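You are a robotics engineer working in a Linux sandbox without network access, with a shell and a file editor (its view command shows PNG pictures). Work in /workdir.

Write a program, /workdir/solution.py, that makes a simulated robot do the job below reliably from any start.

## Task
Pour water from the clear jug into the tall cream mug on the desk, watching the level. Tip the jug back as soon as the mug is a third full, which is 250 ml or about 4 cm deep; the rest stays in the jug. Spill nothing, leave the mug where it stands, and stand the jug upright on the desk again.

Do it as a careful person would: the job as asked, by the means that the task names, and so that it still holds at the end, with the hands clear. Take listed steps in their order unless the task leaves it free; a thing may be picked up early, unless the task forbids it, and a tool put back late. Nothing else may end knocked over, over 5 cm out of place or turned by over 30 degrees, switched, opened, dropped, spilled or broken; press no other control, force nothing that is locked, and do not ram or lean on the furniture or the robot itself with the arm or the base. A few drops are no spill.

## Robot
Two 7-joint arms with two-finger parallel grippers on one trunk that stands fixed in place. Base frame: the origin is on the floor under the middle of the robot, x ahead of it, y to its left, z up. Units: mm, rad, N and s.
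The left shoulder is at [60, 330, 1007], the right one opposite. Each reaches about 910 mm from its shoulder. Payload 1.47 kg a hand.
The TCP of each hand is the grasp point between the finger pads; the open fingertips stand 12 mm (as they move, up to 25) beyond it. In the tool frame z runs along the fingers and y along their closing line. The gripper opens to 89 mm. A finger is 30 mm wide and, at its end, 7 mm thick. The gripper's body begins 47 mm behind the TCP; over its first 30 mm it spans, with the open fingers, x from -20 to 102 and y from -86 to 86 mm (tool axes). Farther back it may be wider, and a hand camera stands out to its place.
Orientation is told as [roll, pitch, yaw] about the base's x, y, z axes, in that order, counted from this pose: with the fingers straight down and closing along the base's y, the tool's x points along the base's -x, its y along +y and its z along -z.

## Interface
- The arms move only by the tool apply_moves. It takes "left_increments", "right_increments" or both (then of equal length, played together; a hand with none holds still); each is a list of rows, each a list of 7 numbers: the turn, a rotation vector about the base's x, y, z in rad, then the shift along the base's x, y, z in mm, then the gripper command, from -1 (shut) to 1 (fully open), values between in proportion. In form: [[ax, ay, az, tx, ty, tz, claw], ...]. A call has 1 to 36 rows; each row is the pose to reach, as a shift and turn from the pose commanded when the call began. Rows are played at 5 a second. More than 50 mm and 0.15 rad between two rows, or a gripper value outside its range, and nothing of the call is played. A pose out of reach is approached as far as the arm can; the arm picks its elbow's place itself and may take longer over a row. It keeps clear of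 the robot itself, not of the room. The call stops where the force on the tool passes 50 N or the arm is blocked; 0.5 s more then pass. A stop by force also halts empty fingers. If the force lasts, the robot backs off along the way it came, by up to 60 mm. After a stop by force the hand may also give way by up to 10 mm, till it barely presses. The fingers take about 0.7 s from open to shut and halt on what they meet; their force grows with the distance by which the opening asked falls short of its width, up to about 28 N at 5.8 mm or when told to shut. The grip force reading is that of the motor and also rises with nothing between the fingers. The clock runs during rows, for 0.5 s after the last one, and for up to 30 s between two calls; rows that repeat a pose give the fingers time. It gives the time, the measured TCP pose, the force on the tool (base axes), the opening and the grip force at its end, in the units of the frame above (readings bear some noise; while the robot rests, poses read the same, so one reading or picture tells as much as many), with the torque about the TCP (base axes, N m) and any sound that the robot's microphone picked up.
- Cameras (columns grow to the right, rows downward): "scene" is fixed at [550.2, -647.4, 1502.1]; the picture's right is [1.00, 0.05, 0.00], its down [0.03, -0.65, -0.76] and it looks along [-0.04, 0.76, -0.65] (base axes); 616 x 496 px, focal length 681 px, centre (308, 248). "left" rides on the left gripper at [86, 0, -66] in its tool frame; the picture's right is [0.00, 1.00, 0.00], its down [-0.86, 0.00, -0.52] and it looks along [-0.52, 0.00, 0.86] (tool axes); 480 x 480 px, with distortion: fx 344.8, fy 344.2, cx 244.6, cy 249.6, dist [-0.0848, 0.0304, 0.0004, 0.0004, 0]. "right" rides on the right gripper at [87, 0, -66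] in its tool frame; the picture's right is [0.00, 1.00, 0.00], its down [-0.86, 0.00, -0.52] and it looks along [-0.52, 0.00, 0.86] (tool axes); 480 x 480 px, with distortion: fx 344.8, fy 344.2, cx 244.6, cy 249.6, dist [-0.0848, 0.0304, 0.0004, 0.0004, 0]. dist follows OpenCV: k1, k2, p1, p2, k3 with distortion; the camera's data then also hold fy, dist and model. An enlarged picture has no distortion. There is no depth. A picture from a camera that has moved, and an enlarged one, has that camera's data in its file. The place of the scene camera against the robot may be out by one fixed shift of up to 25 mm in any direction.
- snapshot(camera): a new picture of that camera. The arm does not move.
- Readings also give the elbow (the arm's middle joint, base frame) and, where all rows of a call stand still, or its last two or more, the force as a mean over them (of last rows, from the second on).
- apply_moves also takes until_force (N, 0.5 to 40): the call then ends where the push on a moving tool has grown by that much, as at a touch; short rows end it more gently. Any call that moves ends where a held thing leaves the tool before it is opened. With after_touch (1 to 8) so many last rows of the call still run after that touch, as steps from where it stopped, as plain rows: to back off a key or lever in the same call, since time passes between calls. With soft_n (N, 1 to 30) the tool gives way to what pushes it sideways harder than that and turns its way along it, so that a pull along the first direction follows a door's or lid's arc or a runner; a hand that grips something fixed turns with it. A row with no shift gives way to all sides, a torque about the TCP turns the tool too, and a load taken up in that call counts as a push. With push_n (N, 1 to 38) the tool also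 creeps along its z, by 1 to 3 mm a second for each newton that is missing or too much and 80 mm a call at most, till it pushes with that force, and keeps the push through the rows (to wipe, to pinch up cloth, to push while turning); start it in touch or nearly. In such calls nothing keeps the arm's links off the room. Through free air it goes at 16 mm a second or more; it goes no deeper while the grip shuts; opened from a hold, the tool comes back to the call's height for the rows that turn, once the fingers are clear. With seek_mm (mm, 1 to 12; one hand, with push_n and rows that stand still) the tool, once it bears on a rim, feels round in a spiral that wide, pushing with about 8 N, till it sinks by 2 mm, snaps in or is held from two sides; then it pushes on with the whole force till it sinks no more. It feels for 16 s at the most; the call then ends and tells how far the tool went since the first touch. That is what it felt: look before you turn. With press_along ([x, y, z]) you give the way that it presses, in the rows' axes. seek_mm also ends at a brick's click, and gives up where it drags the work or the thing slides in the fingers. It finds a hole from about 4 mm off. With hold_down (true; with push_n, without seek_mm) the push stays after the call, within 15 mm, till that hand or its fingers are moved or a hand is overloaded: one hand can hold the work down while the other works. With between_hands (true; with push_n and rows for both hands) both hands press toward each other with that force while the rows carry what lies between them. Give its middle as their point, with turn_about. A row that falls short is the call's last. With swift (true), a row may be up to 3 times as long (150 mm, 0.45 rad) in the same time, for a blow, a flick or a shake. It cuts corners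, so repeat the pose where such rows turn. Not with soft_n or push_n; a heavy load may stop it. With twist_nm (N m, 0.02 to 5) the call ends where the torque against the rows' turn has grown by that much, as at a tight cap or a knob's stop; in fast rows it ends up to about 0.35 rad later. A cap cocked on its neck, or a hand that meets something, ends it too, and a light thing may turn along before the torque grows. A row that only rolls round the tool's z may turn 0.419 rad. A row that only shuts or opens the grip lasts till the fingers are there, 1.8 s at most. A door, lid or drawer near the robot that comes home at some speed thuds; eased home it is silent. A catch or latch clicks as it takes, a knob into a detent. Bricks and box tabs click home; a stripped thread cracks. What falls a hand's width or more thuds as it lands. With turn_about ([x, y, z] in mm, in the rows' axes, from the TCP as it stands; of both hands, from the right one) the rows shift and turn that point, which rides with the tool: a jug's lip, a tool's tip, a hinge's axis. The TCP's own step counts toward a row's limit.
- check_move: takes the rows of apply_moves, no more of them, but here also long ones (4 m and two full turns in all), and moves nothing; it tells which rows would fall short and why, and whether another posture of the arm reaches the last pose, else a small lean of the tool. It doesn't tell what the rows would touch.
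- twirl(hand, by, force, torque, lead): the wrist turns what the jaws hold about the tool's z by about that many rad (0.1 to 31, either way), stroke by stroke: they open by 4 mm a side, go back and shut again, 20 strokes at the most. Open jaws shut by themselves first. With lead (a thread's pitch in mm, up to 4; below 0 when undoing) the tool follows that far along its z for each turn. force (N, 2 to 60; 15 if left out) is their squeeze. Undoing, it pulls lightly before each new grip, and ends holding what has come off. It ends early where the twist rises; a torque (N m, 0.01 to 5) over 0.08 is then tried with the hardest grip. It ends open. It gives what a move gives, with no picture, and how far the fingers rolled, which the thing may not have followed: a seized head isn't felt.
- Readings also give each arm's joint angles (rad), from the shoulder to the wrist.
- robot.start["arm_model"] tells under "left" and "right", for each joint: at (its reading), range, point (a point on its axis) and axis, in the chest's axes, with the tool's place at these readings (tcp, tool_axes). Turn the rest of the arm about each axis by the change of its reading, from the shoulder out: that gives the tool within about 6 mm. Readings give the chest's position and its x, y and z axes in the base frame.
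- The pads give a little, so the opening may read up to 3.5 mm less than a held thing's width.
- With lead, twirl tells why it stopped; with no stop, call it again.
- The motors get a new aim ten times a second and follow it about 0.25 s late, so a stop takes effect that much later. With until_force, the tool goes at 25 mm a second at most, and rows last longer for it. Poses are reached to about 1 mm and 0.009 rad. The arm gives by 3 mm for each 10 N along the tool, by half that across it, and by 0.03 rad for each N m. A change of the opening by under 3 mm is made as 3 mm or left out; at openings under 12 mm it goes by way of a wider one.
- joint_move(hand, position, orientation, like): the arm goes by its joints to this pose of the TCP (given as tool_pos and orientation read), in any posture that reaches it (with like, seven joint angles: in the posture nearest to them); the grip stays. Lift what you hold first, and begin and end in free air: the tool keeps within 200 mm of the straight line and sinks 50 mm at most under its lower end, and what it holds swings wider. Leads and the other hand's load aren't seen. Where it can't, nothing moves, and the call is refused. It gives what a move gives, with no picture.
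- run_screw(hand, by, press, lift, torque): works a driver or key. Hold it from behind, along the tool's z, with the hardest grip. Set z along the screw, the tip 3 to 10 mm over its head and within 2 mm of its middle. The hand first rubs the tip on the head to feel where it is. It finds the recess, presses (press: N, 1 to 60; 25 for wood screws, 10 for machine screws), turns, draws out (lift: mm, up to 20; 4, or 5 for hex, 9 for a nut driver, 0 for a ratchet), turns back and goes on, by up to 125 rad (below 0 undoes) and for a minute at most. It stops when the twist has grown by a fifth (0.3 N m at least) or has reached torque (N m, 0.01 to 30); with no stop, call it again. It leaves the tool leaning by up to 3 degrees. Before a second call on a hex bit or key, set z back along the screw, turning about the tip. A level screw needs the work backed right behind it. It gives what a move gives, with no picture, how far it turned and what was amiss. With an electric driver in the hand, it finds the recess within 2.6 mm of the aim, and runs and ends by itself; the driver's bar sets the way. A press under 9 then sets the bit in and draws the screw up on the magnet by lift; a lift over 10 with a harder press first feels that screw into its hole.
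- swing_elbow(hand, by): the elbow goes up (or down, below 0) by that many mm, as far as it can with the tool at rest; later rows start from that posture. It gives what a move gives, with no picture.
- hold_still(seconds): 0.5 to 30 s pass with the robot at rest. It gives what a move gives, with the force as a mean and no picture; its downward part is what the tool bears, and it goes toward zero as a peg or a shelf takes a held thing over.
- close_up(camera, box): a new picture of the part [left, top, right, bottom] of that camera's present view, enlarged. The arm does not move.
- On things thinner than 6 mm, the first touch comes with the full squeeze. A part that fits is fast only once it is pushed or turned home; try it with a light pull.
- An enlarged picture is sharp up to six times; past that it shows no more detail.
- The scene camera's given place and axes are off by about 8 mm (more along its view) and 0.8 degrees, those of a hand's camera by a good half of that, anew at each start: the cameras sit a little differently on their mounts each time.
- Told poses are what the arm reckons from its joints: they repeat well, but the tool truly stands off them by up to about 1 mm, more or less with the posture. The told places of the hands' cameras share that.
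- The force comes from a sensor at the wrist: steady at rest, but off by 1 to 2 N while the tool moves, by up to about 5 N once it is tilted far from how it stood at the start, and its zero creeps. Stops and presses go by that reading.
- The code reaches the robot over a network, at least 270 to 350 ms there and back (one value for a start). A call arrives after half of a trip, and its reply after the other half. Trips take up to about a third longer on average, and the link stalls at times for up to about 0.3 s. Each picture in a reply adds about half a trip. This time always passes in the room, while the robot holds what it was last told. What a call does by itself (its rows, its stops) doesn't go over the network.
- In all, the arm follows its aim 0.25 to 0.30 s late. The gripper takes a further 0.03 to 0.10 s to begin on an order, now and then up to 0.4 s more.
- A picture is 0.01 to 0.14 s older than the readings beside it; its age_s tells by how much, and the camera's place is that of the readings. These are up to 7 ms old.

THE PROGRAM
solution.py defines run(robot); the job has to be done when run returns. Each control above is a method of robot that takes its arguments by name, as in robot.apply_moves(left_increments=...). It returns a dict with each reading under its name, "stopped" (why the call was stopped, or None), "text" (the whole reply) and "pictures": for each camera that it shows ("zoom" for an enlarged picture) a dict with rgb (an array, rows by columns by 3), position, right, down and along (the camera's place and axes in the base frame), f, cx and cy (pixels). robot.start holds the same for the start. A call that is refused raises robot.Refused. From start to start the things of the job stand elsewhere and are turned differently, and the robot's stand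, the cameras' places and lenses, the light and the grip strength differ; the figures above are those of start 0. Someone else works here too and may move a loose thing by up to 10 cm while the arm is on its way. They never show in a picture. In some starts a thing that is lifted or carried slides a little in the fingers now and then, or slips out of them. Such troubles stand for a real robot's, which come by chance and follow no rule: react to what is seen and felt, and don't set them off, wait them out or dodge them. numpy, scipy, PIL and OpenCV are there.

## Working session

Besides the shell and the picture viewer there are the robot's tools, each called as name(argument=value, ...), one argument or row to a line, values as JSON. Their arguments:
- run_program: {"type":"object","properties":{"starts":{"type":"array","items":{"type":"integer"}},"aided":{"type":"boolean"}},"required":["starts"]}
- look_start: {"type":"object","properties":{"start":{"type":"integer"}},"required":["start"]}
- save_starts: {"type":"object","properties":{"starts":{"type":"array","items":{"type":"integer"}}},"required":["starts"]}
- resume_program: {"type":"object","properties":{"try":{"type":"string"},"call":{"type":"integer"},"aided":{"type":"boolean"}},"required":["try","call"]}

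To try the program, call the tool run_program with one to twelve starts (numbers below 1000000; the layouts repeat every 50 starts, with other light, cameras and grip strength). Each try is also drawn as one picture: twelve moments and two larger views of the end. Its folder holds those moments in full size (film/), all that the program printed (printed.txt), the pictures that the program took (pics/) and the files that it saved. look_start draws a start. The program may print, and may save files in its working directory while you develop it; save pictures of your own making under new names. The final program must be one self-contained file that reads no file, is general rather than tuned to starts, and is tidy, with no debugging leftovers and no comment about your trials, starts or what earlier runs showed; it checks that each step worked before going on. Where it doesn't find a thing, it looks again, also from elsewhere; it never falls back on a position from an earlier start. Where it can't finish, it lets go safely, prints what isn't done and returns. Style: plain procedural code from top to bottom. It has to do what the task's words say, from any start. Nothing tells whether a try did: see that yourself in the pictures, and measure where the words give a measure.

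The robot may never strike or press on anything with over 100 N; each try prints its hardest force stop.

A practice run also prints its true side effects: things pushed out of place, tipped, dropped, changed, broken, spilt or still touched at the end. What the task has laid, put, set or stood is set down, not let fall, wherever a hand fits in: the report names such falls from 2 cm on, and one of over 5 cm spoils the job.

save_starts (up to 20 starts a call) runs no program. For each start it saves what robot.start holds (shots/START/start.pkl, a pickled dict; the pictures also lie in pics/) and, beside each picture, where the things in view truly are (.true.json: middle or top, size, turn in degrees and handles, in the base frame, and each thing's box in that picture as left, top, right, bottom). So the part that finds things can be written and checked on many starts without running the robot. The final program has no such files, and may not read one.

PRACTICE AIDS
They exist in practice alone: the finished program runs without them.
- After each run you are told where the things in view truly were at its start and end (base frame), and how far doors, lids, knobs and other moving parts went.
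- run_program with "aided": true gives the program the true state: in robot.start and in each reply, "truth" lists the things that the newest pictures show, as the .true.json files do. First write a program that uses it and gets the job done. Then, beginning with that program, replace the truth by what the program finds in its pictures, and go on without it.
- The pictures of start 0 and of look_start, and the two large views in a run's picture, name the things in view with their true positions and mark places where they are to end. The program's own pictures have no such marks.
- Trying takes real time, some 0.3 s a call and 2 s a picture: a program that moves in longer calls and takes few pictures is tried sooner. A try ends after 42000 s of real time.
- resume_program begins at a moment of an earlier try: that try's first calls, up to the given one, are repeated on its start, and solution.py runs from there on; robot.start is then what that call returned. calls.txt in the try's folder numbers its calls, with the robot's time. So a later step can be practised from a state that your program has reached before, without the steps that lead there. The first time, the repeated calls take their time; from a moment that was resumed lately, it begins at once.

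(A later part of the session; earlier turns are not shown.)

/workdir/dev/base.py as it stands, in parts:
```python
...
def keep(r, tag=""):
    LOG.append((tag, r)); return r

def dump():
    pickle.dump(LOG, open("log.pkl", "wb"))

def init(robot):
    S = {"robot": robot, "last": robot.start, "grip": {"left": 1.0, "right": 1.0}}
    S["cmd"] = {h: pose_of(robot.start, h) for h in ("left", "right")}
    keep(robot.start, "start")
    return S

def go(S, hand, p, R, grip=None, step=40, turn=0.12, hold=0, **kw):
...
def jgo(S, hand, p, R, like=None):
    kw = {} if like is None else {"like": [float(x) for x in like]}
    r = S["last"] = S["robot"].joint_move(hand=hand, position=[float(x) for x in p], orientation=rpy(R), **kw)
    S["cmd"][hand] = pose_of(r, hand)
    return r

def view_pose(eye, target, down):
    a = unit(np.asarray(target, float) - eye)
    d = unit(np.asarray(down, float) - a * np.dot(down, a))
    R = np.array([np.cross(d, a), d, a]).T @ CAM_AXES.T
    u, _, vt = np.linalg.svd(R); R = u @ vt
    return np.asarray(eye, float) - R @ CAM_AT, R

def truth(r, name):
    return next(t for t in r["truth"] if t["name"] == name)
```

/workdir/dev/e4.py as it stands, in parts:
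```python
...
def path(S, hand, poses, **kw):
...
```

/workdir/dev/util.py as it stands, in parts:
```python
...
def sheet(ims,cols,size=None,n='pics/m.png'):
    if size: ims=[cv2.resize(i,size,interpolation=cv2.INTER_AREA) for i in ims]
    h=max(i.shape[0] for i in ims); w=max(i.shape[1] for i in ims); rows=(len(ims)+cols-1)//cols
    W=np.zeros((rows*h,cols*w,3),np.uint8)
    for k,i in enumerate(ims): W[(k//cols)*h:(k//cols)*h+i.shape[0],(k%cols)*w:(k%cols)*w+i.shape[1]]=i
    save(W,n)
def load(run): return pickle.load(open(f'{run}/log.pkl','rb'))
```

View /workdir/pics/m.png

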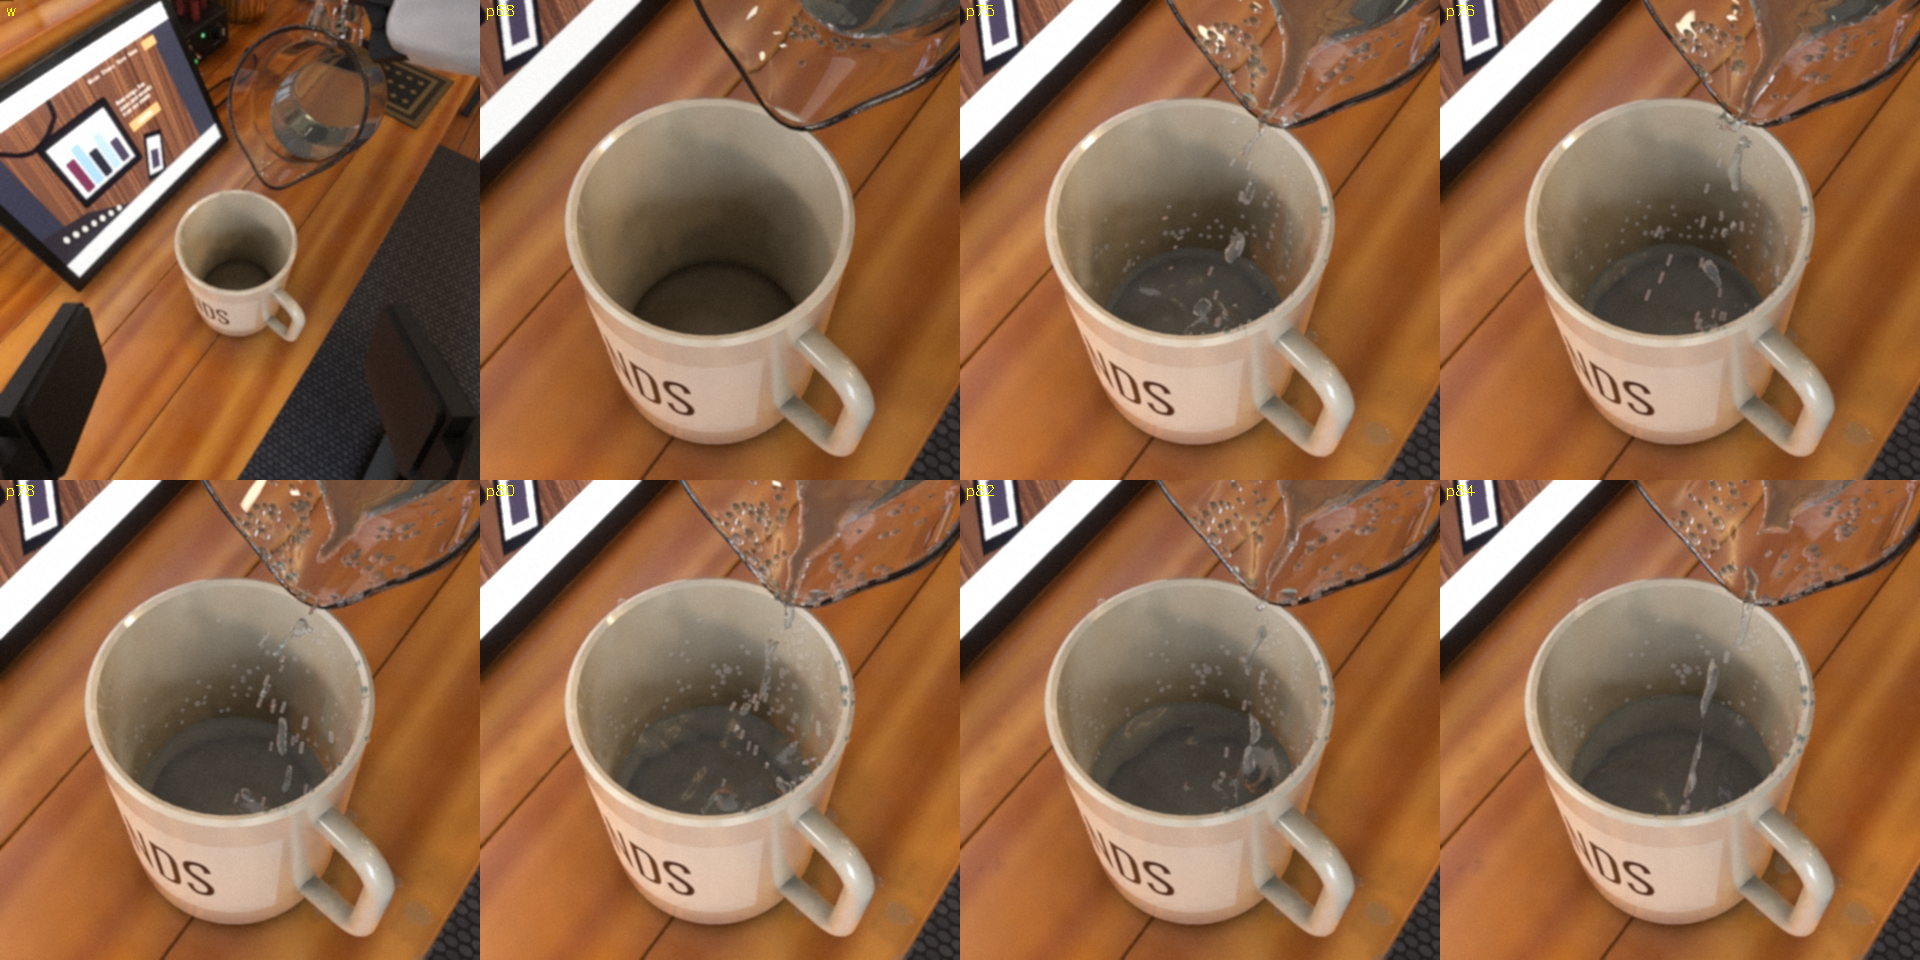

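```bash
cd /workdir; cat > dev/e5.py <<'E'
import warnings; warnings.simplefilter("ignore")
X, Y, Z = np.eye(3)
def watch(hand, target, dist, elev, swing=0.0):
    sh = np.array([60, 330 if hand == "left" else -330, 1007.0])
    a = np.arctan2(*(sh - target)[1::-1]) + swing
    back = np.array([np.cos(a), np.sin(a), 0])
    eye = target + dist * (np.cos(elev) * back + np.sin(elev) * Z)
    return view_pose(eye, target, back)

def run(robot):
    S = init(robot)
    for h, t in (("left", [690, 200, 850]), ("right", [660, -150, 850])):
        p, R = watch(h, np.array(t, float), 560, np.radians(78))
        r = jgo(S, h, p, R, [0, 0.4, 0, 1.5, 0, 1.0, 0]); print(p.round(0), r[h + "_joint angles"], r["stopped"])
    for h in ("left", "right"):
        keep(robot.snapshot(camera=h), "survey_" + h)
    jug = truth(robot.start, "water jug"); c = np.array(jug["centre"]); c[2] = 950
    mug = truth(robot.start, "mug"); m = np.array(mug["centre"]); m[2] = 875
    r = go(S, "left", *watch("left", m, 320, np.radians(60))); print(r["left_joint angles"])
    r = go(S, "right", *watch("right", c, 280, np.radians(72))); print(r["right_joint angles"])
    keep(robot.snapshot(camera="right"), "jug")
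    keep(robot.close_up(camera="right", box=[115, 120, 375, 380]), "jugz")
    keep(robot.close_up(camera="left", box=[125, 130, 365, 370]), "mugz")
    dump()
E
cat dev/base.py dev/e5.py > solution.py
```

```text
(no output)
```

run_program(
  starts=[1,5,9,10,13,18,21,22],
  aided=true,
)

```text
start 1: the program ran to its end; ended at 15 s after 9 calls; force stops 0; side effects: none; picture: runs/010_start1/film.png
truly, at the start (base frame, mm): water jug middle [726.0, -159.0, 845.0], turned -67.0 degrees; mug middle [816.0, 290.0, 808.0], turned 84.0 degrees
truly, at the end (base frame, mm): water jug middle [726.0, -159.0, 845.0], turned -67.0 degrees; mug middle [816.0, 290.0, 808.0], turned 84.0 degrees; little desk lamp middle [948.0, 460.0, 1017.0], turned 0.0 degrees; tablet power button middle [942.0, 87.0, 941.0], slid to -0.0 (shut 0.0, open 1.0); little desk lamp power button middle [1010.0, 448.0, 971.0], slid to -0.0 (shut 0.0, open 3.0); far screen middle [1062.0, 167.0, 1136.0], turned -74.0 degrees; tablet computer middle [907.0, -23.0, 841.0], turned -89.0 degrees
truly, parts that move: tablet power button slides from 0 (shut) to 1 (open) mm: -0 at the start, -0 to -0 on the way, -0 at the end; little desk lamp power button slides from 0 (shut) to 3 (open) mm: -0 at the start, -0 to -0 on the way, -0 at the end
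[ 559.  227. 1291.] [0.195, -0.333, 0.005, 1.784, 0.01, 0.935, -0.007] None
[ 532. -189. 1291.] [0.234, -0.384, 0.042, 1.822, 0.03, 0.953, -0.021] None
[0.075, 0.065, -0.002, 2.328, 0.086, -0.314, -0.073]
[0.211, -0.112, 0.04, 2.169, 0.023, 0.227, -0.023]

start 5: the program ran to its end; ended at 15 s after 9 calls; force stops 0; side effects: none; picture: runs/010_start5/film.png
truly, at the start (base frame, mm): water jug middle [600.0, -135.0, 845.0], turned -77.0 degrees; mug middle [639.0, 330.0, 808.0], turned -17.0 degrees
truly, at the end (base frame, mm): water jug middle [600.0, -135.0, 845.0], turned -77.0 degrees; mug middle [639.0, 330.0, 808.0], turned -17.0 degrees
[ 559.  227. 1291.] [0.183, -0.332, 0.017, 1.782, 0.005, 0.939, -0.002] None
[ 532. -189. 1291.] [0.288, -0.386, 0.003, 1.829, 0.002, 0.944, -0.002] None
[-0.01, -0.583, -0.01, 2.923, -0.063, -0.265, 0.045]
[0.323, -0.517, 0.024, 2.527, 0.033, 0.274, -0.021]

start 9: the program ran to its end; ended at 15 s after 9 calls; force stops 0; side effects: none; picture: runs/010_start9/film.png
truly, at the start (base frame, mm): water jug middle [628.0, -129.0, 845.0], turned -71.0 degrees; mug middle [857.0, 203.0, 808.0], turned -82.0 degrees
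truly, at the end (base frame, mm): water jug middle [628.0, -129.0, 845.0], turned -71.0 degrees; mug middle [857.0, 203.0, 808.0], turned -82.0 degrees; tablet power button middle [892.0, 37.0, 941.0], slid to -0.0 (shut 0.0, open 1.0); little desk lamp middle [898.0, 410.0, 1017.0], turned 0.0 degrees; little desk lamp power button middle [960.0, 398.0, 971.0], slid to -0.0 (shut 0.0, open 3.0); far screen middle [1012.0, 117.0, 1136.0], turned -74.0 degrees; tablet computer middle [857.0, -73.0, 841.0], turned -89.0 degrees; little desk lamp power cord middle [1065.0, 440.0, 908.0]
truly, parts that move: tablet power button slides from 0 (shut) to 1 (open) mm: -0 at the start, -0 to -0 on the way, -0 at the end; little desk lamp power button slides from 0 (shut) to 3 (open) mm: -0 at the start, -0 to -0 on the way, -0 at the end
[ 559.  227. 1291.] [0.209, -0.333, -0.003, 1.784, -0.005, 0.935, 0.0] None
[ 532. -189. 1291.] [0.271, -0.384, 0.014, 1.824, 0.014, 0.951, -0.01] None
[0.091, 0.208, 0.072, 2.14, 0.012, -0.274, -0.017]
[0.3, -0.408, 0.042, 2.447, 0.037, 0.244, -0.026]

start 10: the program ran to its end; ended at 16 s after 9 calls; force stops 0; side effects: none; picture: runs/010_start10/film.png
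truly, at the start (base frame, mm): water jug middle [598.0, 98.0, 845.0], turned 96.0 degrees; mug middle [763.0, 278.0, 808.0], turned -61.0 degrees
truly, at the end (base frame, mm): water jug middle [598.0, 98.0, 845.0], turned 96.0 degrees; mug middle [763.0, 278.0, 808.0], turned -61.0 degrees; tablet power button middle [892.0, 87.0, 941.0], slid to -0.0 (shut 0.0, open 1.0); little desk lamp middle [898.0, 460.0, 1017.0], turned 0.0 degrees; little desk lamp power button middle [960.0, 448.0, 971.0], slid to -0.0 (shut 0.0, open 3.0); far screen middle [1012.0, 167.0, 1136.0], turned -74.0 degrees; tablet computer middle [857.0, -23.0, 841.0], turned -89.0 degrees
truly, parts that move: little desk lamp power button slides from 0 (shut) to 3 (open) mm: -0 at the start, -0 to -0 on the way, -0 at the end; tablet power button slides from 0 (shut) to 1 (open) mm: -0 at the start, -0 to -0 on the way, -0 at the end
[ 559.  227. 1291.] [0.14, -0.33, 0.047, 1.778, 0.03, 0.942, -0.023] None
[ 532. -189. 1291.] [0.271, -0.387, 0.016, 1.833, 0.009, 0.942, -0.007] None
[0.117, -0.094, -0.045, 2.52, -0.012, -0.354, 0.007]
[0.456, -0.115, 0.215, 2.166, 0.065, 0.236, -0.04]

start 13: the program ran to its end; ended at 15 s after 9 calls; force stops 0; side effects: none; picture: runs/010_start13/film.png
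truly, at the start (base frame, mm): water jug middle [630.0, -39.0, 845.0], turned -97.0 degrees; mug middle [822.0, 303.0, 808.0], turned -41.0 degrees
truly, at the end (base frame, mm): water jug middle [630.0, -39.0, 845.0], turned -97.0 degrees; mug middle [822.0, 303.0, 808.0], turned -41.0 degrees; little desk lamp middle [898.0, 460.0, 1017.0], turned 0.0 degrees; little desk lamp power button middle [960.0, 448.0, 971.0], slid to -0.0 (shut 0.0, open 3.0); tablet power button middle [892.0, 87.0, 941.0], slid to -0.0 (shut 0.0, open 1.0); far screen middle [1012.0, 167.0, 1136.0], turned -74.0 degrees; tablet computer middle [857.0, -23.0, 841.0], turned -89.0 degrees; little desk lamp power cord middle [1065.0, 490.0, 908.0]
truly, parts that move: little desk lamp power button slides from 0 (shut) to 3 (open) mm: -0 at the start, -0 to -0 on the way, -0 at the end; tablet power button slides from 0 (shut) to 1 (open) mm: -0 at the start, -0 to -0 on the way, -0 at the end
[ 559.  227. 1291.] [0.182, -0.328, 0.016, 1.777, 0.009, 0.942, -0.007] None
[ 532. -189. 1291.] [0.258, -0.386, 0.024, 1.829, 0.017, 0.942, -0.016] None
[0.087, 0.077, -0.063, 2.314, -0.045, -0.319, 0.044]
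[0.368, -0.274, 0.105, 2.327, 0.086, 0.234, -0.066]

start 18: the program ran to its end; ended at 15 s after 9 calls; force stops 0; side effects: none; picture: runs/010_start18/film.png
truly, at the start (base frame, mm): water jug middle [715.0, -304.0, 845.0], turned -6.0 degrees; mug middle [745.0, 302.0, 808.0], turned 79.0 degrees
truly, at the end (base frame, mm): water jug middle [715.0, -304.0, 845.0], turned -6.0 degrees; mug middle [745.0, 302.0, 808.0], turned 79.0 degrees; little desk lamp middle [898.0, 460.0, 1017.0], turned 0.0 degrees; tablet power button middle [892.0, 87.0, 941.0], slid to -0.0 (shut 0.0, open 1.0); little desk lamp power button middle [960.0, 448.0, 971.0], slid to -0.0 (shut 0.0, open 3.0); computer mouse middle [724.0, -490.0, 765.0], turned -150.0 degrees; near screen middle [1017.0, -385.0, 1136.0], turned -103.0 degrees; mouse mat middle [684.0, -475.0, 741.0], turned -4.0 degrees; far screen middle [1012.0, 167.0, 1136.0], turned -74.0 degrees
truly, parts that move: tablet power button slides from 0 (shut) to 1 (open) mm: -0 at the start, -0 to -0 on the way, -0 at the end; little desk lamp power button slides from 0 (shut) to 3 (open) mm: -0 at the start, -0 to -0 on the way, -0 at the end
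[ 559.  227. 1291.] [0.192, -0.328, 0.009, 1.777, 0.003, 0.942, 0.002] None
[ 532. -189. 1291.] [0.25, -0.387, 0.03, 1.829, 0.024, 0.944, -0.017] None
[0.035, -0.159, -0.005, 2.585, -0.028, -0.353, 0.017]
[0.101, -0.222, -0.063, 2.279, -0.042, 0.225, 0.026]

start 21: the program ran to its end; ended at 14 s after 9 calls; force stops 0; side effects: none; picture: runs/010_start21/film.png
truly, at the start (base frame, mm): water jug middle [559.0, -186.0, 845.0], turned -42.0 degrees; mug middle [775.0, 336.0, 808.0], turned 165.0 degrees
truly, at the end (base frame, mm): water jug middle [559.0, -186.0, 845.0], turned -42.0 degrees; mug middle [775.0, 336.0, 808.0], turned 165.0 degrees; little desk lamp middle [848.0, 460.0, 1017.0], turned 0.0 degrees; little desk lamp power button middle [910.0, 448.0, 971.0], slid to -0.0 (shut 0.0, open 3.0); tablet power button middle [842.0, 87.0, 941.0], slid to -0.0 (shut 0.0, open 1.0); far screen middle [962.0, 167.0, 1136.0], turned -74.0 degrees; little desk lamp power cord middle [1015.0, 490.0, 908.0]
truly, parts that move: little desk lamp power button slides from 0 (shut) to 3 (open) mm: -0 at the start, -0 to -0 on the way, -0 at the end; tablet power button slides from 0 (shut) to 1 (open) mm: -0 at the start, -0 to -0 on the way, -0 at the end
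[ 559.  227. 1291.] [0.213, -0.332, -0.009, 1.778, 0.0, 0.941, -0.002] None
[ 532. -189. 1291.] [0.258, -0.387, 0.024, 1.831, 0.017, 0.942, -0.009] None
[-0.154, -0.063, 0.141, 2.484, -0.012, -0.349, 0.016]
[0.262, -0.74, 0.019, 2.669, 0.037, 0.353, -0.028]

start 22: the program ran to its end; ended at 14 s after 9 calls; force stops 0; side effects: none; picture: runs/010_start22/film.png
truly, at the start (base frame, mm): water jug middle [569.0, -102.0, 845.0], turned 10.0 degrees; mug middle [604.0, 79.0, 808.0], turned 20.0 degrees
truly, at the end (base frame, mm): water jug middle [569.0, -102.0, 845.0], turned 10.0 degrees; mug middle [604.0, 79.0, 808.0], turned 20.0 degrees; tablet power button middle [842.0, 87.0, 941.0], slid to -0.0 (shut 0.0, open 1.0); tablet computer middle [807.0, -23.0, 841.0], turned -89.0 degrees
truly, parts that move: tablet power button slides from 0 (shut) to 1 (open) mm: -0 at the start, -0 to -0 on the way, -0 at the end
[ 559.  227. 1291.] [0.183, -0.332, 0.012, 1.784, 0.016, 0.937, -0.012] None
[ 532. -189. 1291.] [0.29, -0.386, 0.0, 1.826, 0.002, 0.949, -0.002] None
[0.459, -0.489, 0.017, 2.862, 0.131, -0.304, -0.099]
[0.372, -0.576, 0.054, 2.571, 0.058, 0.286, -0.035]
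```

```bash
cd /workdir; python3 - <<'E'
import sys; sys.path.insert(0,'dev')
from util import *
ims=[]
for s in (1,5,9,21):
    L=dict(load(f'runs/010_start{s}'))
    for t in ('survey_left','survey_right','jugz','mugz'):
        ims.append(list(L[t]['pictures'].values())[0]['rgb'])
sheet(ims,4,(420,420))
E
```

```text
(no output)
```

View /workdir/pics/m.png

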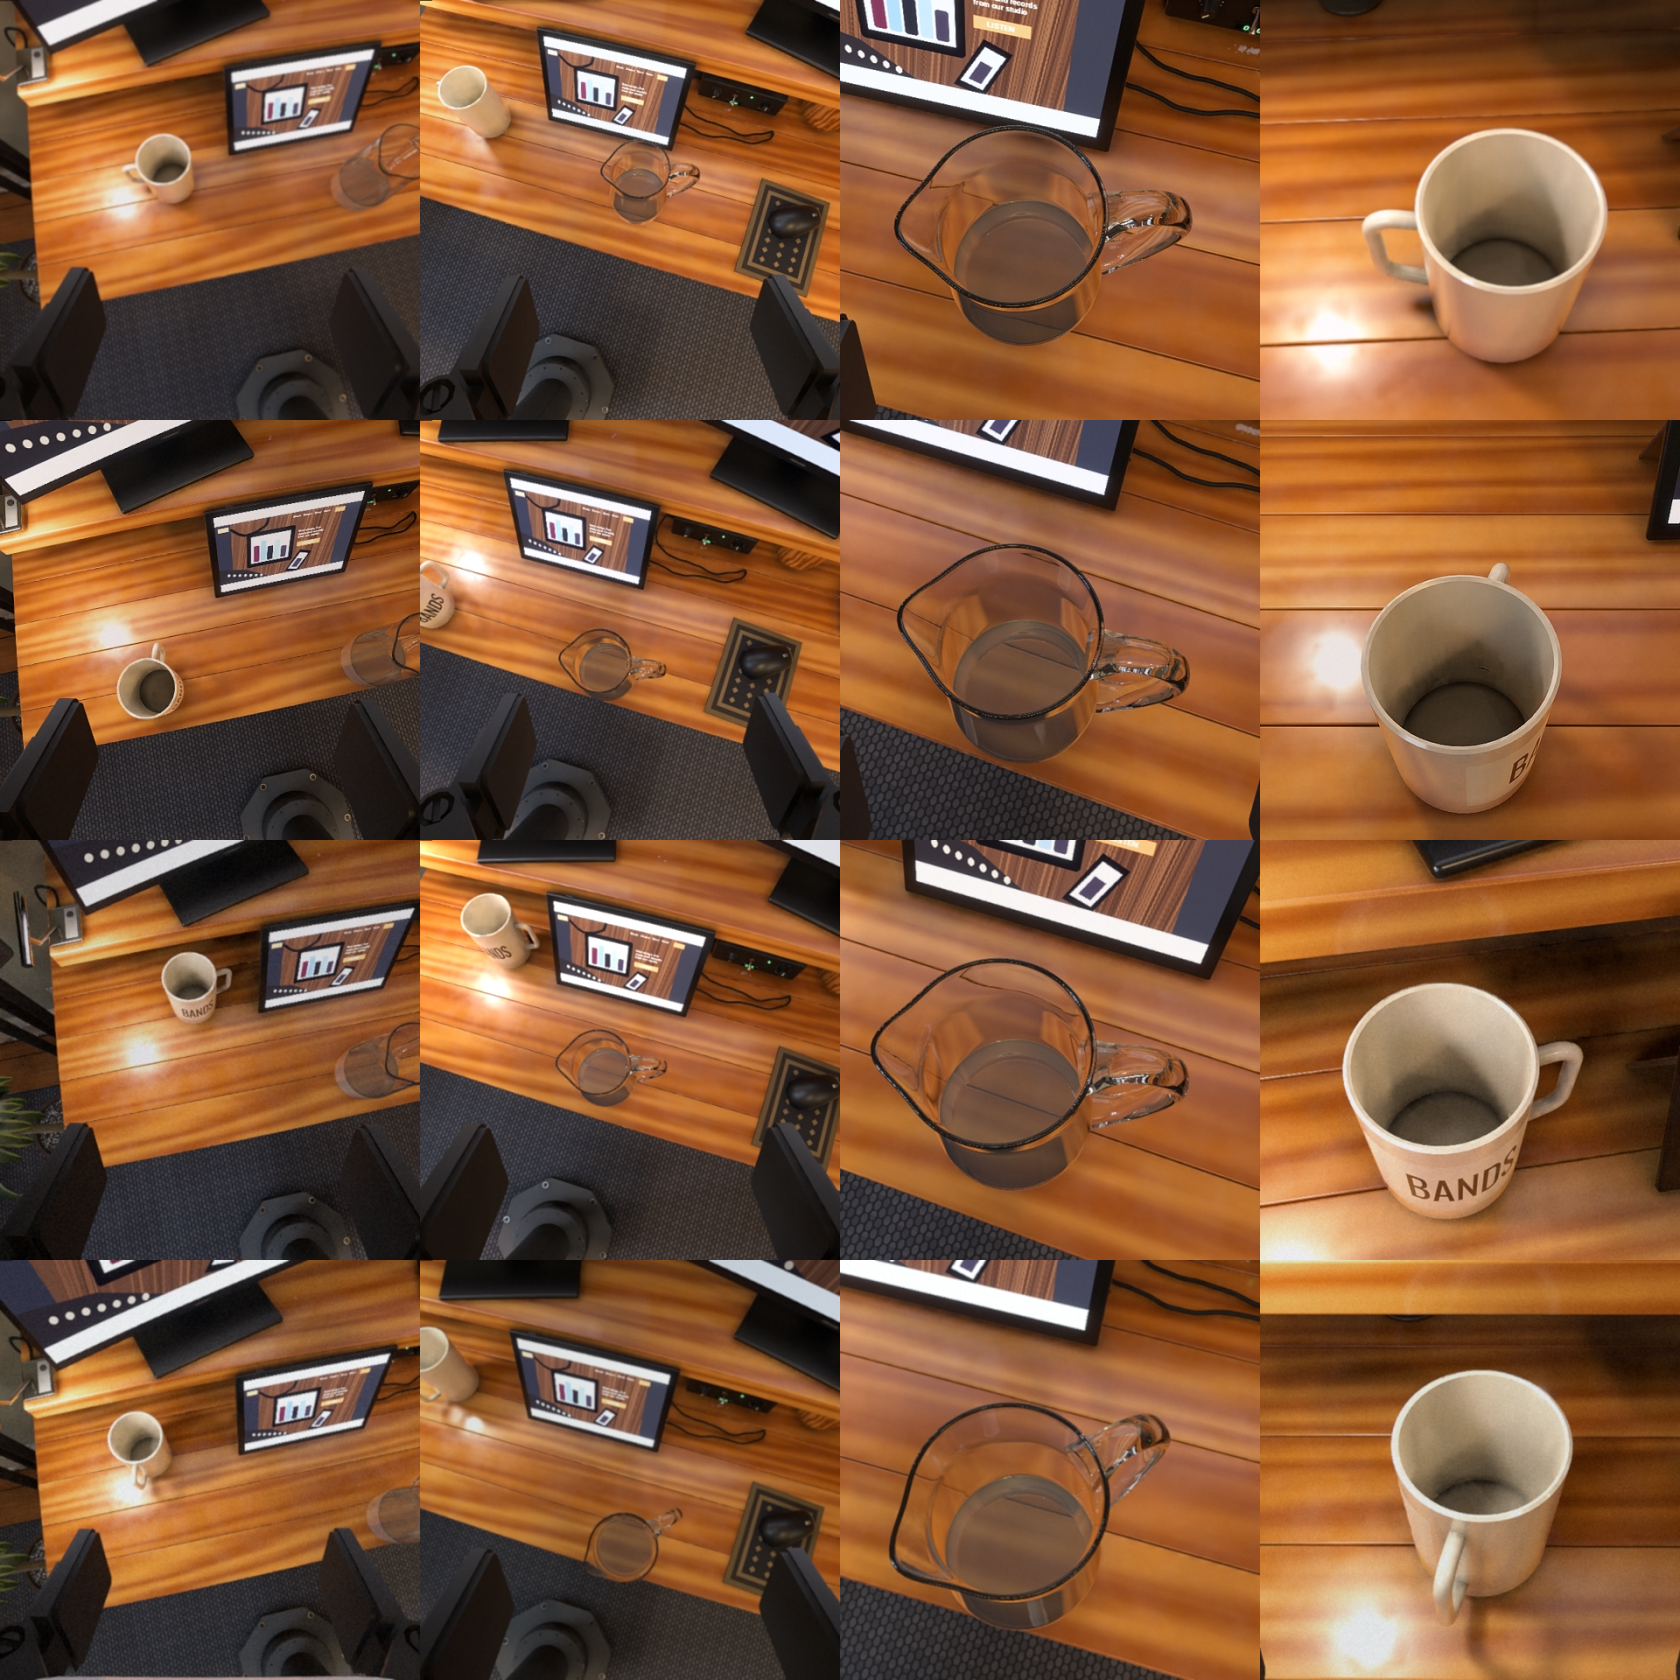

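```bash
cd /workdir && ls && ls dev runs && cat dev/base.py && cat dev/kin.py && cat dev/util.py && cat dev/v.py
```

```text
dev
pics
runs
shots
solution.py
start0
tab.py
dev:
base.py
e1.py
e2.py
e3.py
e4.py
e5.py
kin.py
t1.py
t2.py
t3.py
t4.py
t5.py
util.py
v.py

runs:
002_start1
004_start0
005_start4
006_start16
007_start6
008_start16
009_start16
010_start1
010_start10
010_start13
010_start18
010_start21
010_start22
010_start5
010_start9
import pickle, time
import numpy as np, cv2
from scipy.spatial.transform import Rotation as Rot

R0 = np.diag([-1.0, 1.0, -1.0])
CAM_AT = np.array([86.0, 0, -66])
CAM_AXES = np.array([[0, 1, 0], [-0.856, 0, -0.517], [-0.517, 0, 0.856]]).T
LOG = []

def unit(v):
    v = np.asarray(v, float); return v / np.linalg.norm(v)

def pose_of(r, hand):
    return np.array(r[hand + "_tool_pos"], float), Rot.from_euler("xyz", r[hand + "_orientation"]).as_matrix() @ R0

def rpy(R):
    return Rot.from_matrix(R @ R0).as_euler("xyz").tolist()

def keep(r, tag=""):
    LOG.append((tag, r)); return r

def dump():
    pickle.dump(LOG, open("log.pkl", "wb"))

def init(robot):
    S = {"robot": robot, "last": robot.start, "grip": {"left": 1.0, "right": 1.0}}
    S["cmd"] = {h: pose_of(robot.start, h) for h in ("left", "right")}
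    keep(robot.start, "start")
    return S

def go(S, hand, p, R, grip=None, step=40, turn=0.12, hold=0, **kw):
    p = np.asarray(p, float)
    if grip is not None: S["grip"][hand] = grip
    while True:
        p0, Ra = S["cmd"][hand]
        w = Rot.from_matrix(R @ Ra.T).as_rotvec(); d = p - p0
        n = max(1, int(np.ceil(max(np.linalg.norm(d) / step, np.linalg.norm(w) / turn))))
        m = min(n, 36 - hold)
        rows = [list(w * k / n) + list(d * k / n) + [S["grip"][hand]] for k in range(1, m + 1)]
        rows += [rows[-1]] * hold
        r = S["last"] = S["robot"].apply_moves(**{hand + "_increments": [[float(x) for x in a] for a in rows]}, **kw)
        S["cmd"][hand] = (p0 + d * m / n, Rot.from_rotvec(w * m / n).as_matrix() @ Ra)
        if r["stopped"] or "out of reach" in r["text"]:
            print("stopped", r["stopped"], [l for l in r["text"].split("\n") if "reach" in l], r[hand + "_joint angles"]); dump(); raise SystemExit
        if m == n: return r

def jgo(S, hand, p, R, like=None):
    kw = {} if like is None else {"like": [float(x) for x in like]}
    r = S["last"] = S["robot"].joint_move(hand=hand, position=[float(x) for x in p], orientation=rpy(R), **kw)
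    S["cmd"][hand] = pose_of(r, hand)
    return r

def view_pose(eye, target, down):
    a = unit(np.asarray(target, float) - eye)
    d = unit(np.asarray(down, float) - a * np.dot(down, a))
    R = np.array([np.cross(d, a), d, a]).T @ CAM_AXES.T
    u, _, vt = np.linalg.svd(R); R = u @ vt
    return np.asarray(eye, float) - R @ CAM_AT, R

def truth(r, name):
    return next(t for t in r["truth"] if t["name"] == name)

def rot(axis, angle):
    x, y, z = axis
    K = np.array([[0, -z, y], [z, 0, -x], [-y, x, 0]])
    return np.eye(3) + np.sin(angle) * K + (1 - np.cos(angle)) * K @ K

def arm_of(start, hand):
    m = start["arm_model"][hand]
    C, c = np.array(start["chest axes"], float).T, np.array(start["chest position"], float)
    return {"at": np.array(m["at"]), "range": np.array(m["range"]), "point": np.array(m["point"]) @ C.T + c,
            "axis": np.array([unit(C @ a) for a in m["axis"]]), "tcp": C @ m["tcp"] + c,
            "axes": Rot.from_matrix(C @ np.array(m["tool_axes"]).T).as_matrix()}

def forward(arm, q):
    R, t = np.eye(3), np.zeros(3)
    points, axes = np.zeros((7, 3)), np.zeros((7, 3))
    for i in range(7):
        p = arm["point"][i]
        points[i], axes[i] = R @ p + t, R @ arm["axis"][i]
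        Q = rot(arm["axis"][i], q[i] - arm["at"][i])
        t, R = R @ (p - Q @ p) + t, R @ Q
    return R @ arm["tcp"] + t, R @ arm["axes"], points, axes

def solve(arm, p, R, q, steps=40, pull=0.0, margin=0.1):
    q = np.array(q, float); lo, hi = arm["range"][:, 0] + margin, arm["range"][:, 1] - margin
    for k in range(steps):
        tp, tR, points, axes = forward(arm, q)
        e = np.concatenate([(p - tp) / 300, Rot.from_matrix(R @ tR.T).as_rotvec()])
        if np.abs(e).max() < 2e-3: return q
        J = np.vstack([np.cross(axes, tp - points).T / 300, axes.T])
        Ji = J.T @ np.linalg.inv(J @ J.T + 1e-3 * np.eye(6))
        dq = Ji @ e
        q = np.clip(q + dq * min(1, 0.4 / np.abs(dq).max()), lo, hi)
    return None
import pickle, json, numpy as np, cv2
from PIL import Image
def project(cam, P):
    P=np.asarray(P,float); d=P-cam['position']
    z=d@cam['along']; x=d@cam['right']/z; y=d@cam['down']/z
    if 'dist' in cam and cam['dist'] is not None:
        k1,k2,p1,p2,k3=cam['dist']; r2=x*x+y*y; g=1+k1*r2+k2*r2*r2+k3*r2**3
        x,y=x*g+2*p1*x*y+p2*(r2+2*x*x), y*g+p1*(r2+2*y*y)+2*p2*x*y
    return np.stack([cam['cx']+cam['f']*x, cam['cy']+cam.get('fy',cam['f'])*y],-1)
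def rectify(cam,o,u,v,ur,vr,s=4,grid=10):
    a=np.arange(ur[0],ur[1],1/s); b=np.arange(vr[1],vr[0],-1/s)
    P=np.asarray(o,float)+a[None,:,None]*np.asarray(u,float)+b[:,None,None]*np.asarray(v,float)
    q=project(cam,P).astype(np.float32)
    im=cv2.remap(cam['rgb'],q[...,0],q[...,1],cv2.INTER_CUBIC)
    if grid:
        for x in range(int(np.ceil(ur[0]/grid))*grid,int(ur[1]),grid):
            for y in range(int(np.ceil(vr[0]/grid))*grid,int(vr[1]),grid):
                cv2.circle(im,(int((x-ur[0])*s),int((vr[1]-y)*s)),2 if x%50==0 or y%50==0 else 1,(0,255,255) if x%50==0 or y%50==0 else (0,255,0),-1)
            if x%50==0: cv2.putText(im,str(x),(int((x-ur[0])*s),12),0,0.45,(255,255,0),1)
        for y in range(int(np.ceil(vr[0]/50))*50,int(vr[1]),50): cv2.putText(im,str(y),(0,int((vr[1]-y)*s)),0,0.45,(255,255,0),1)
    return im
def save(im,n='pics/m.png'): Image.fromarray(im).save(n)
def sheet(ims,cols,size=None,n='pics/m.png'):
    if size: ims=[cv2.resize(i,size,interpolation=cv2.INTER_AREA) for i in ims]
    h=max(i.shape[0] for i in ims); w=max(i.shape[1] for i in ims); rows=(len(ims)+cols-1)//cols
    W=np.zeros((rows*h,cols*w,3),np.uint8)
    for k,i in enumerate(ims): W[(k//cols)*h:(k//cols)*h+i.shape[0],(k%cols)*w:(k%cols)*w+i.shape[1]]=i
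    save(W,n)
def load(run): return pickle.load(open(f'{run}/log.pkl','rb'))
import sys; sys.path.insert(0,'dev')
from util import *
run=sys.argv[1]; cols=int(sys.argv[2]); tags=sys.argv[3:]
L=load(run)
ims=[]
for t,r in L:
    if (not tags and t!='start') or t in tags or any(x.endswith('*') and t.startswith(x[:-1]) for x in tags):
        for c,p in r.get('pictures',{}).items():
            im=p['rgb'].copy(); cv2.putText(im,t,(5,15),0,0.5,(255,255,0),1); ims.append(im)
sheet(ims,cols)
```

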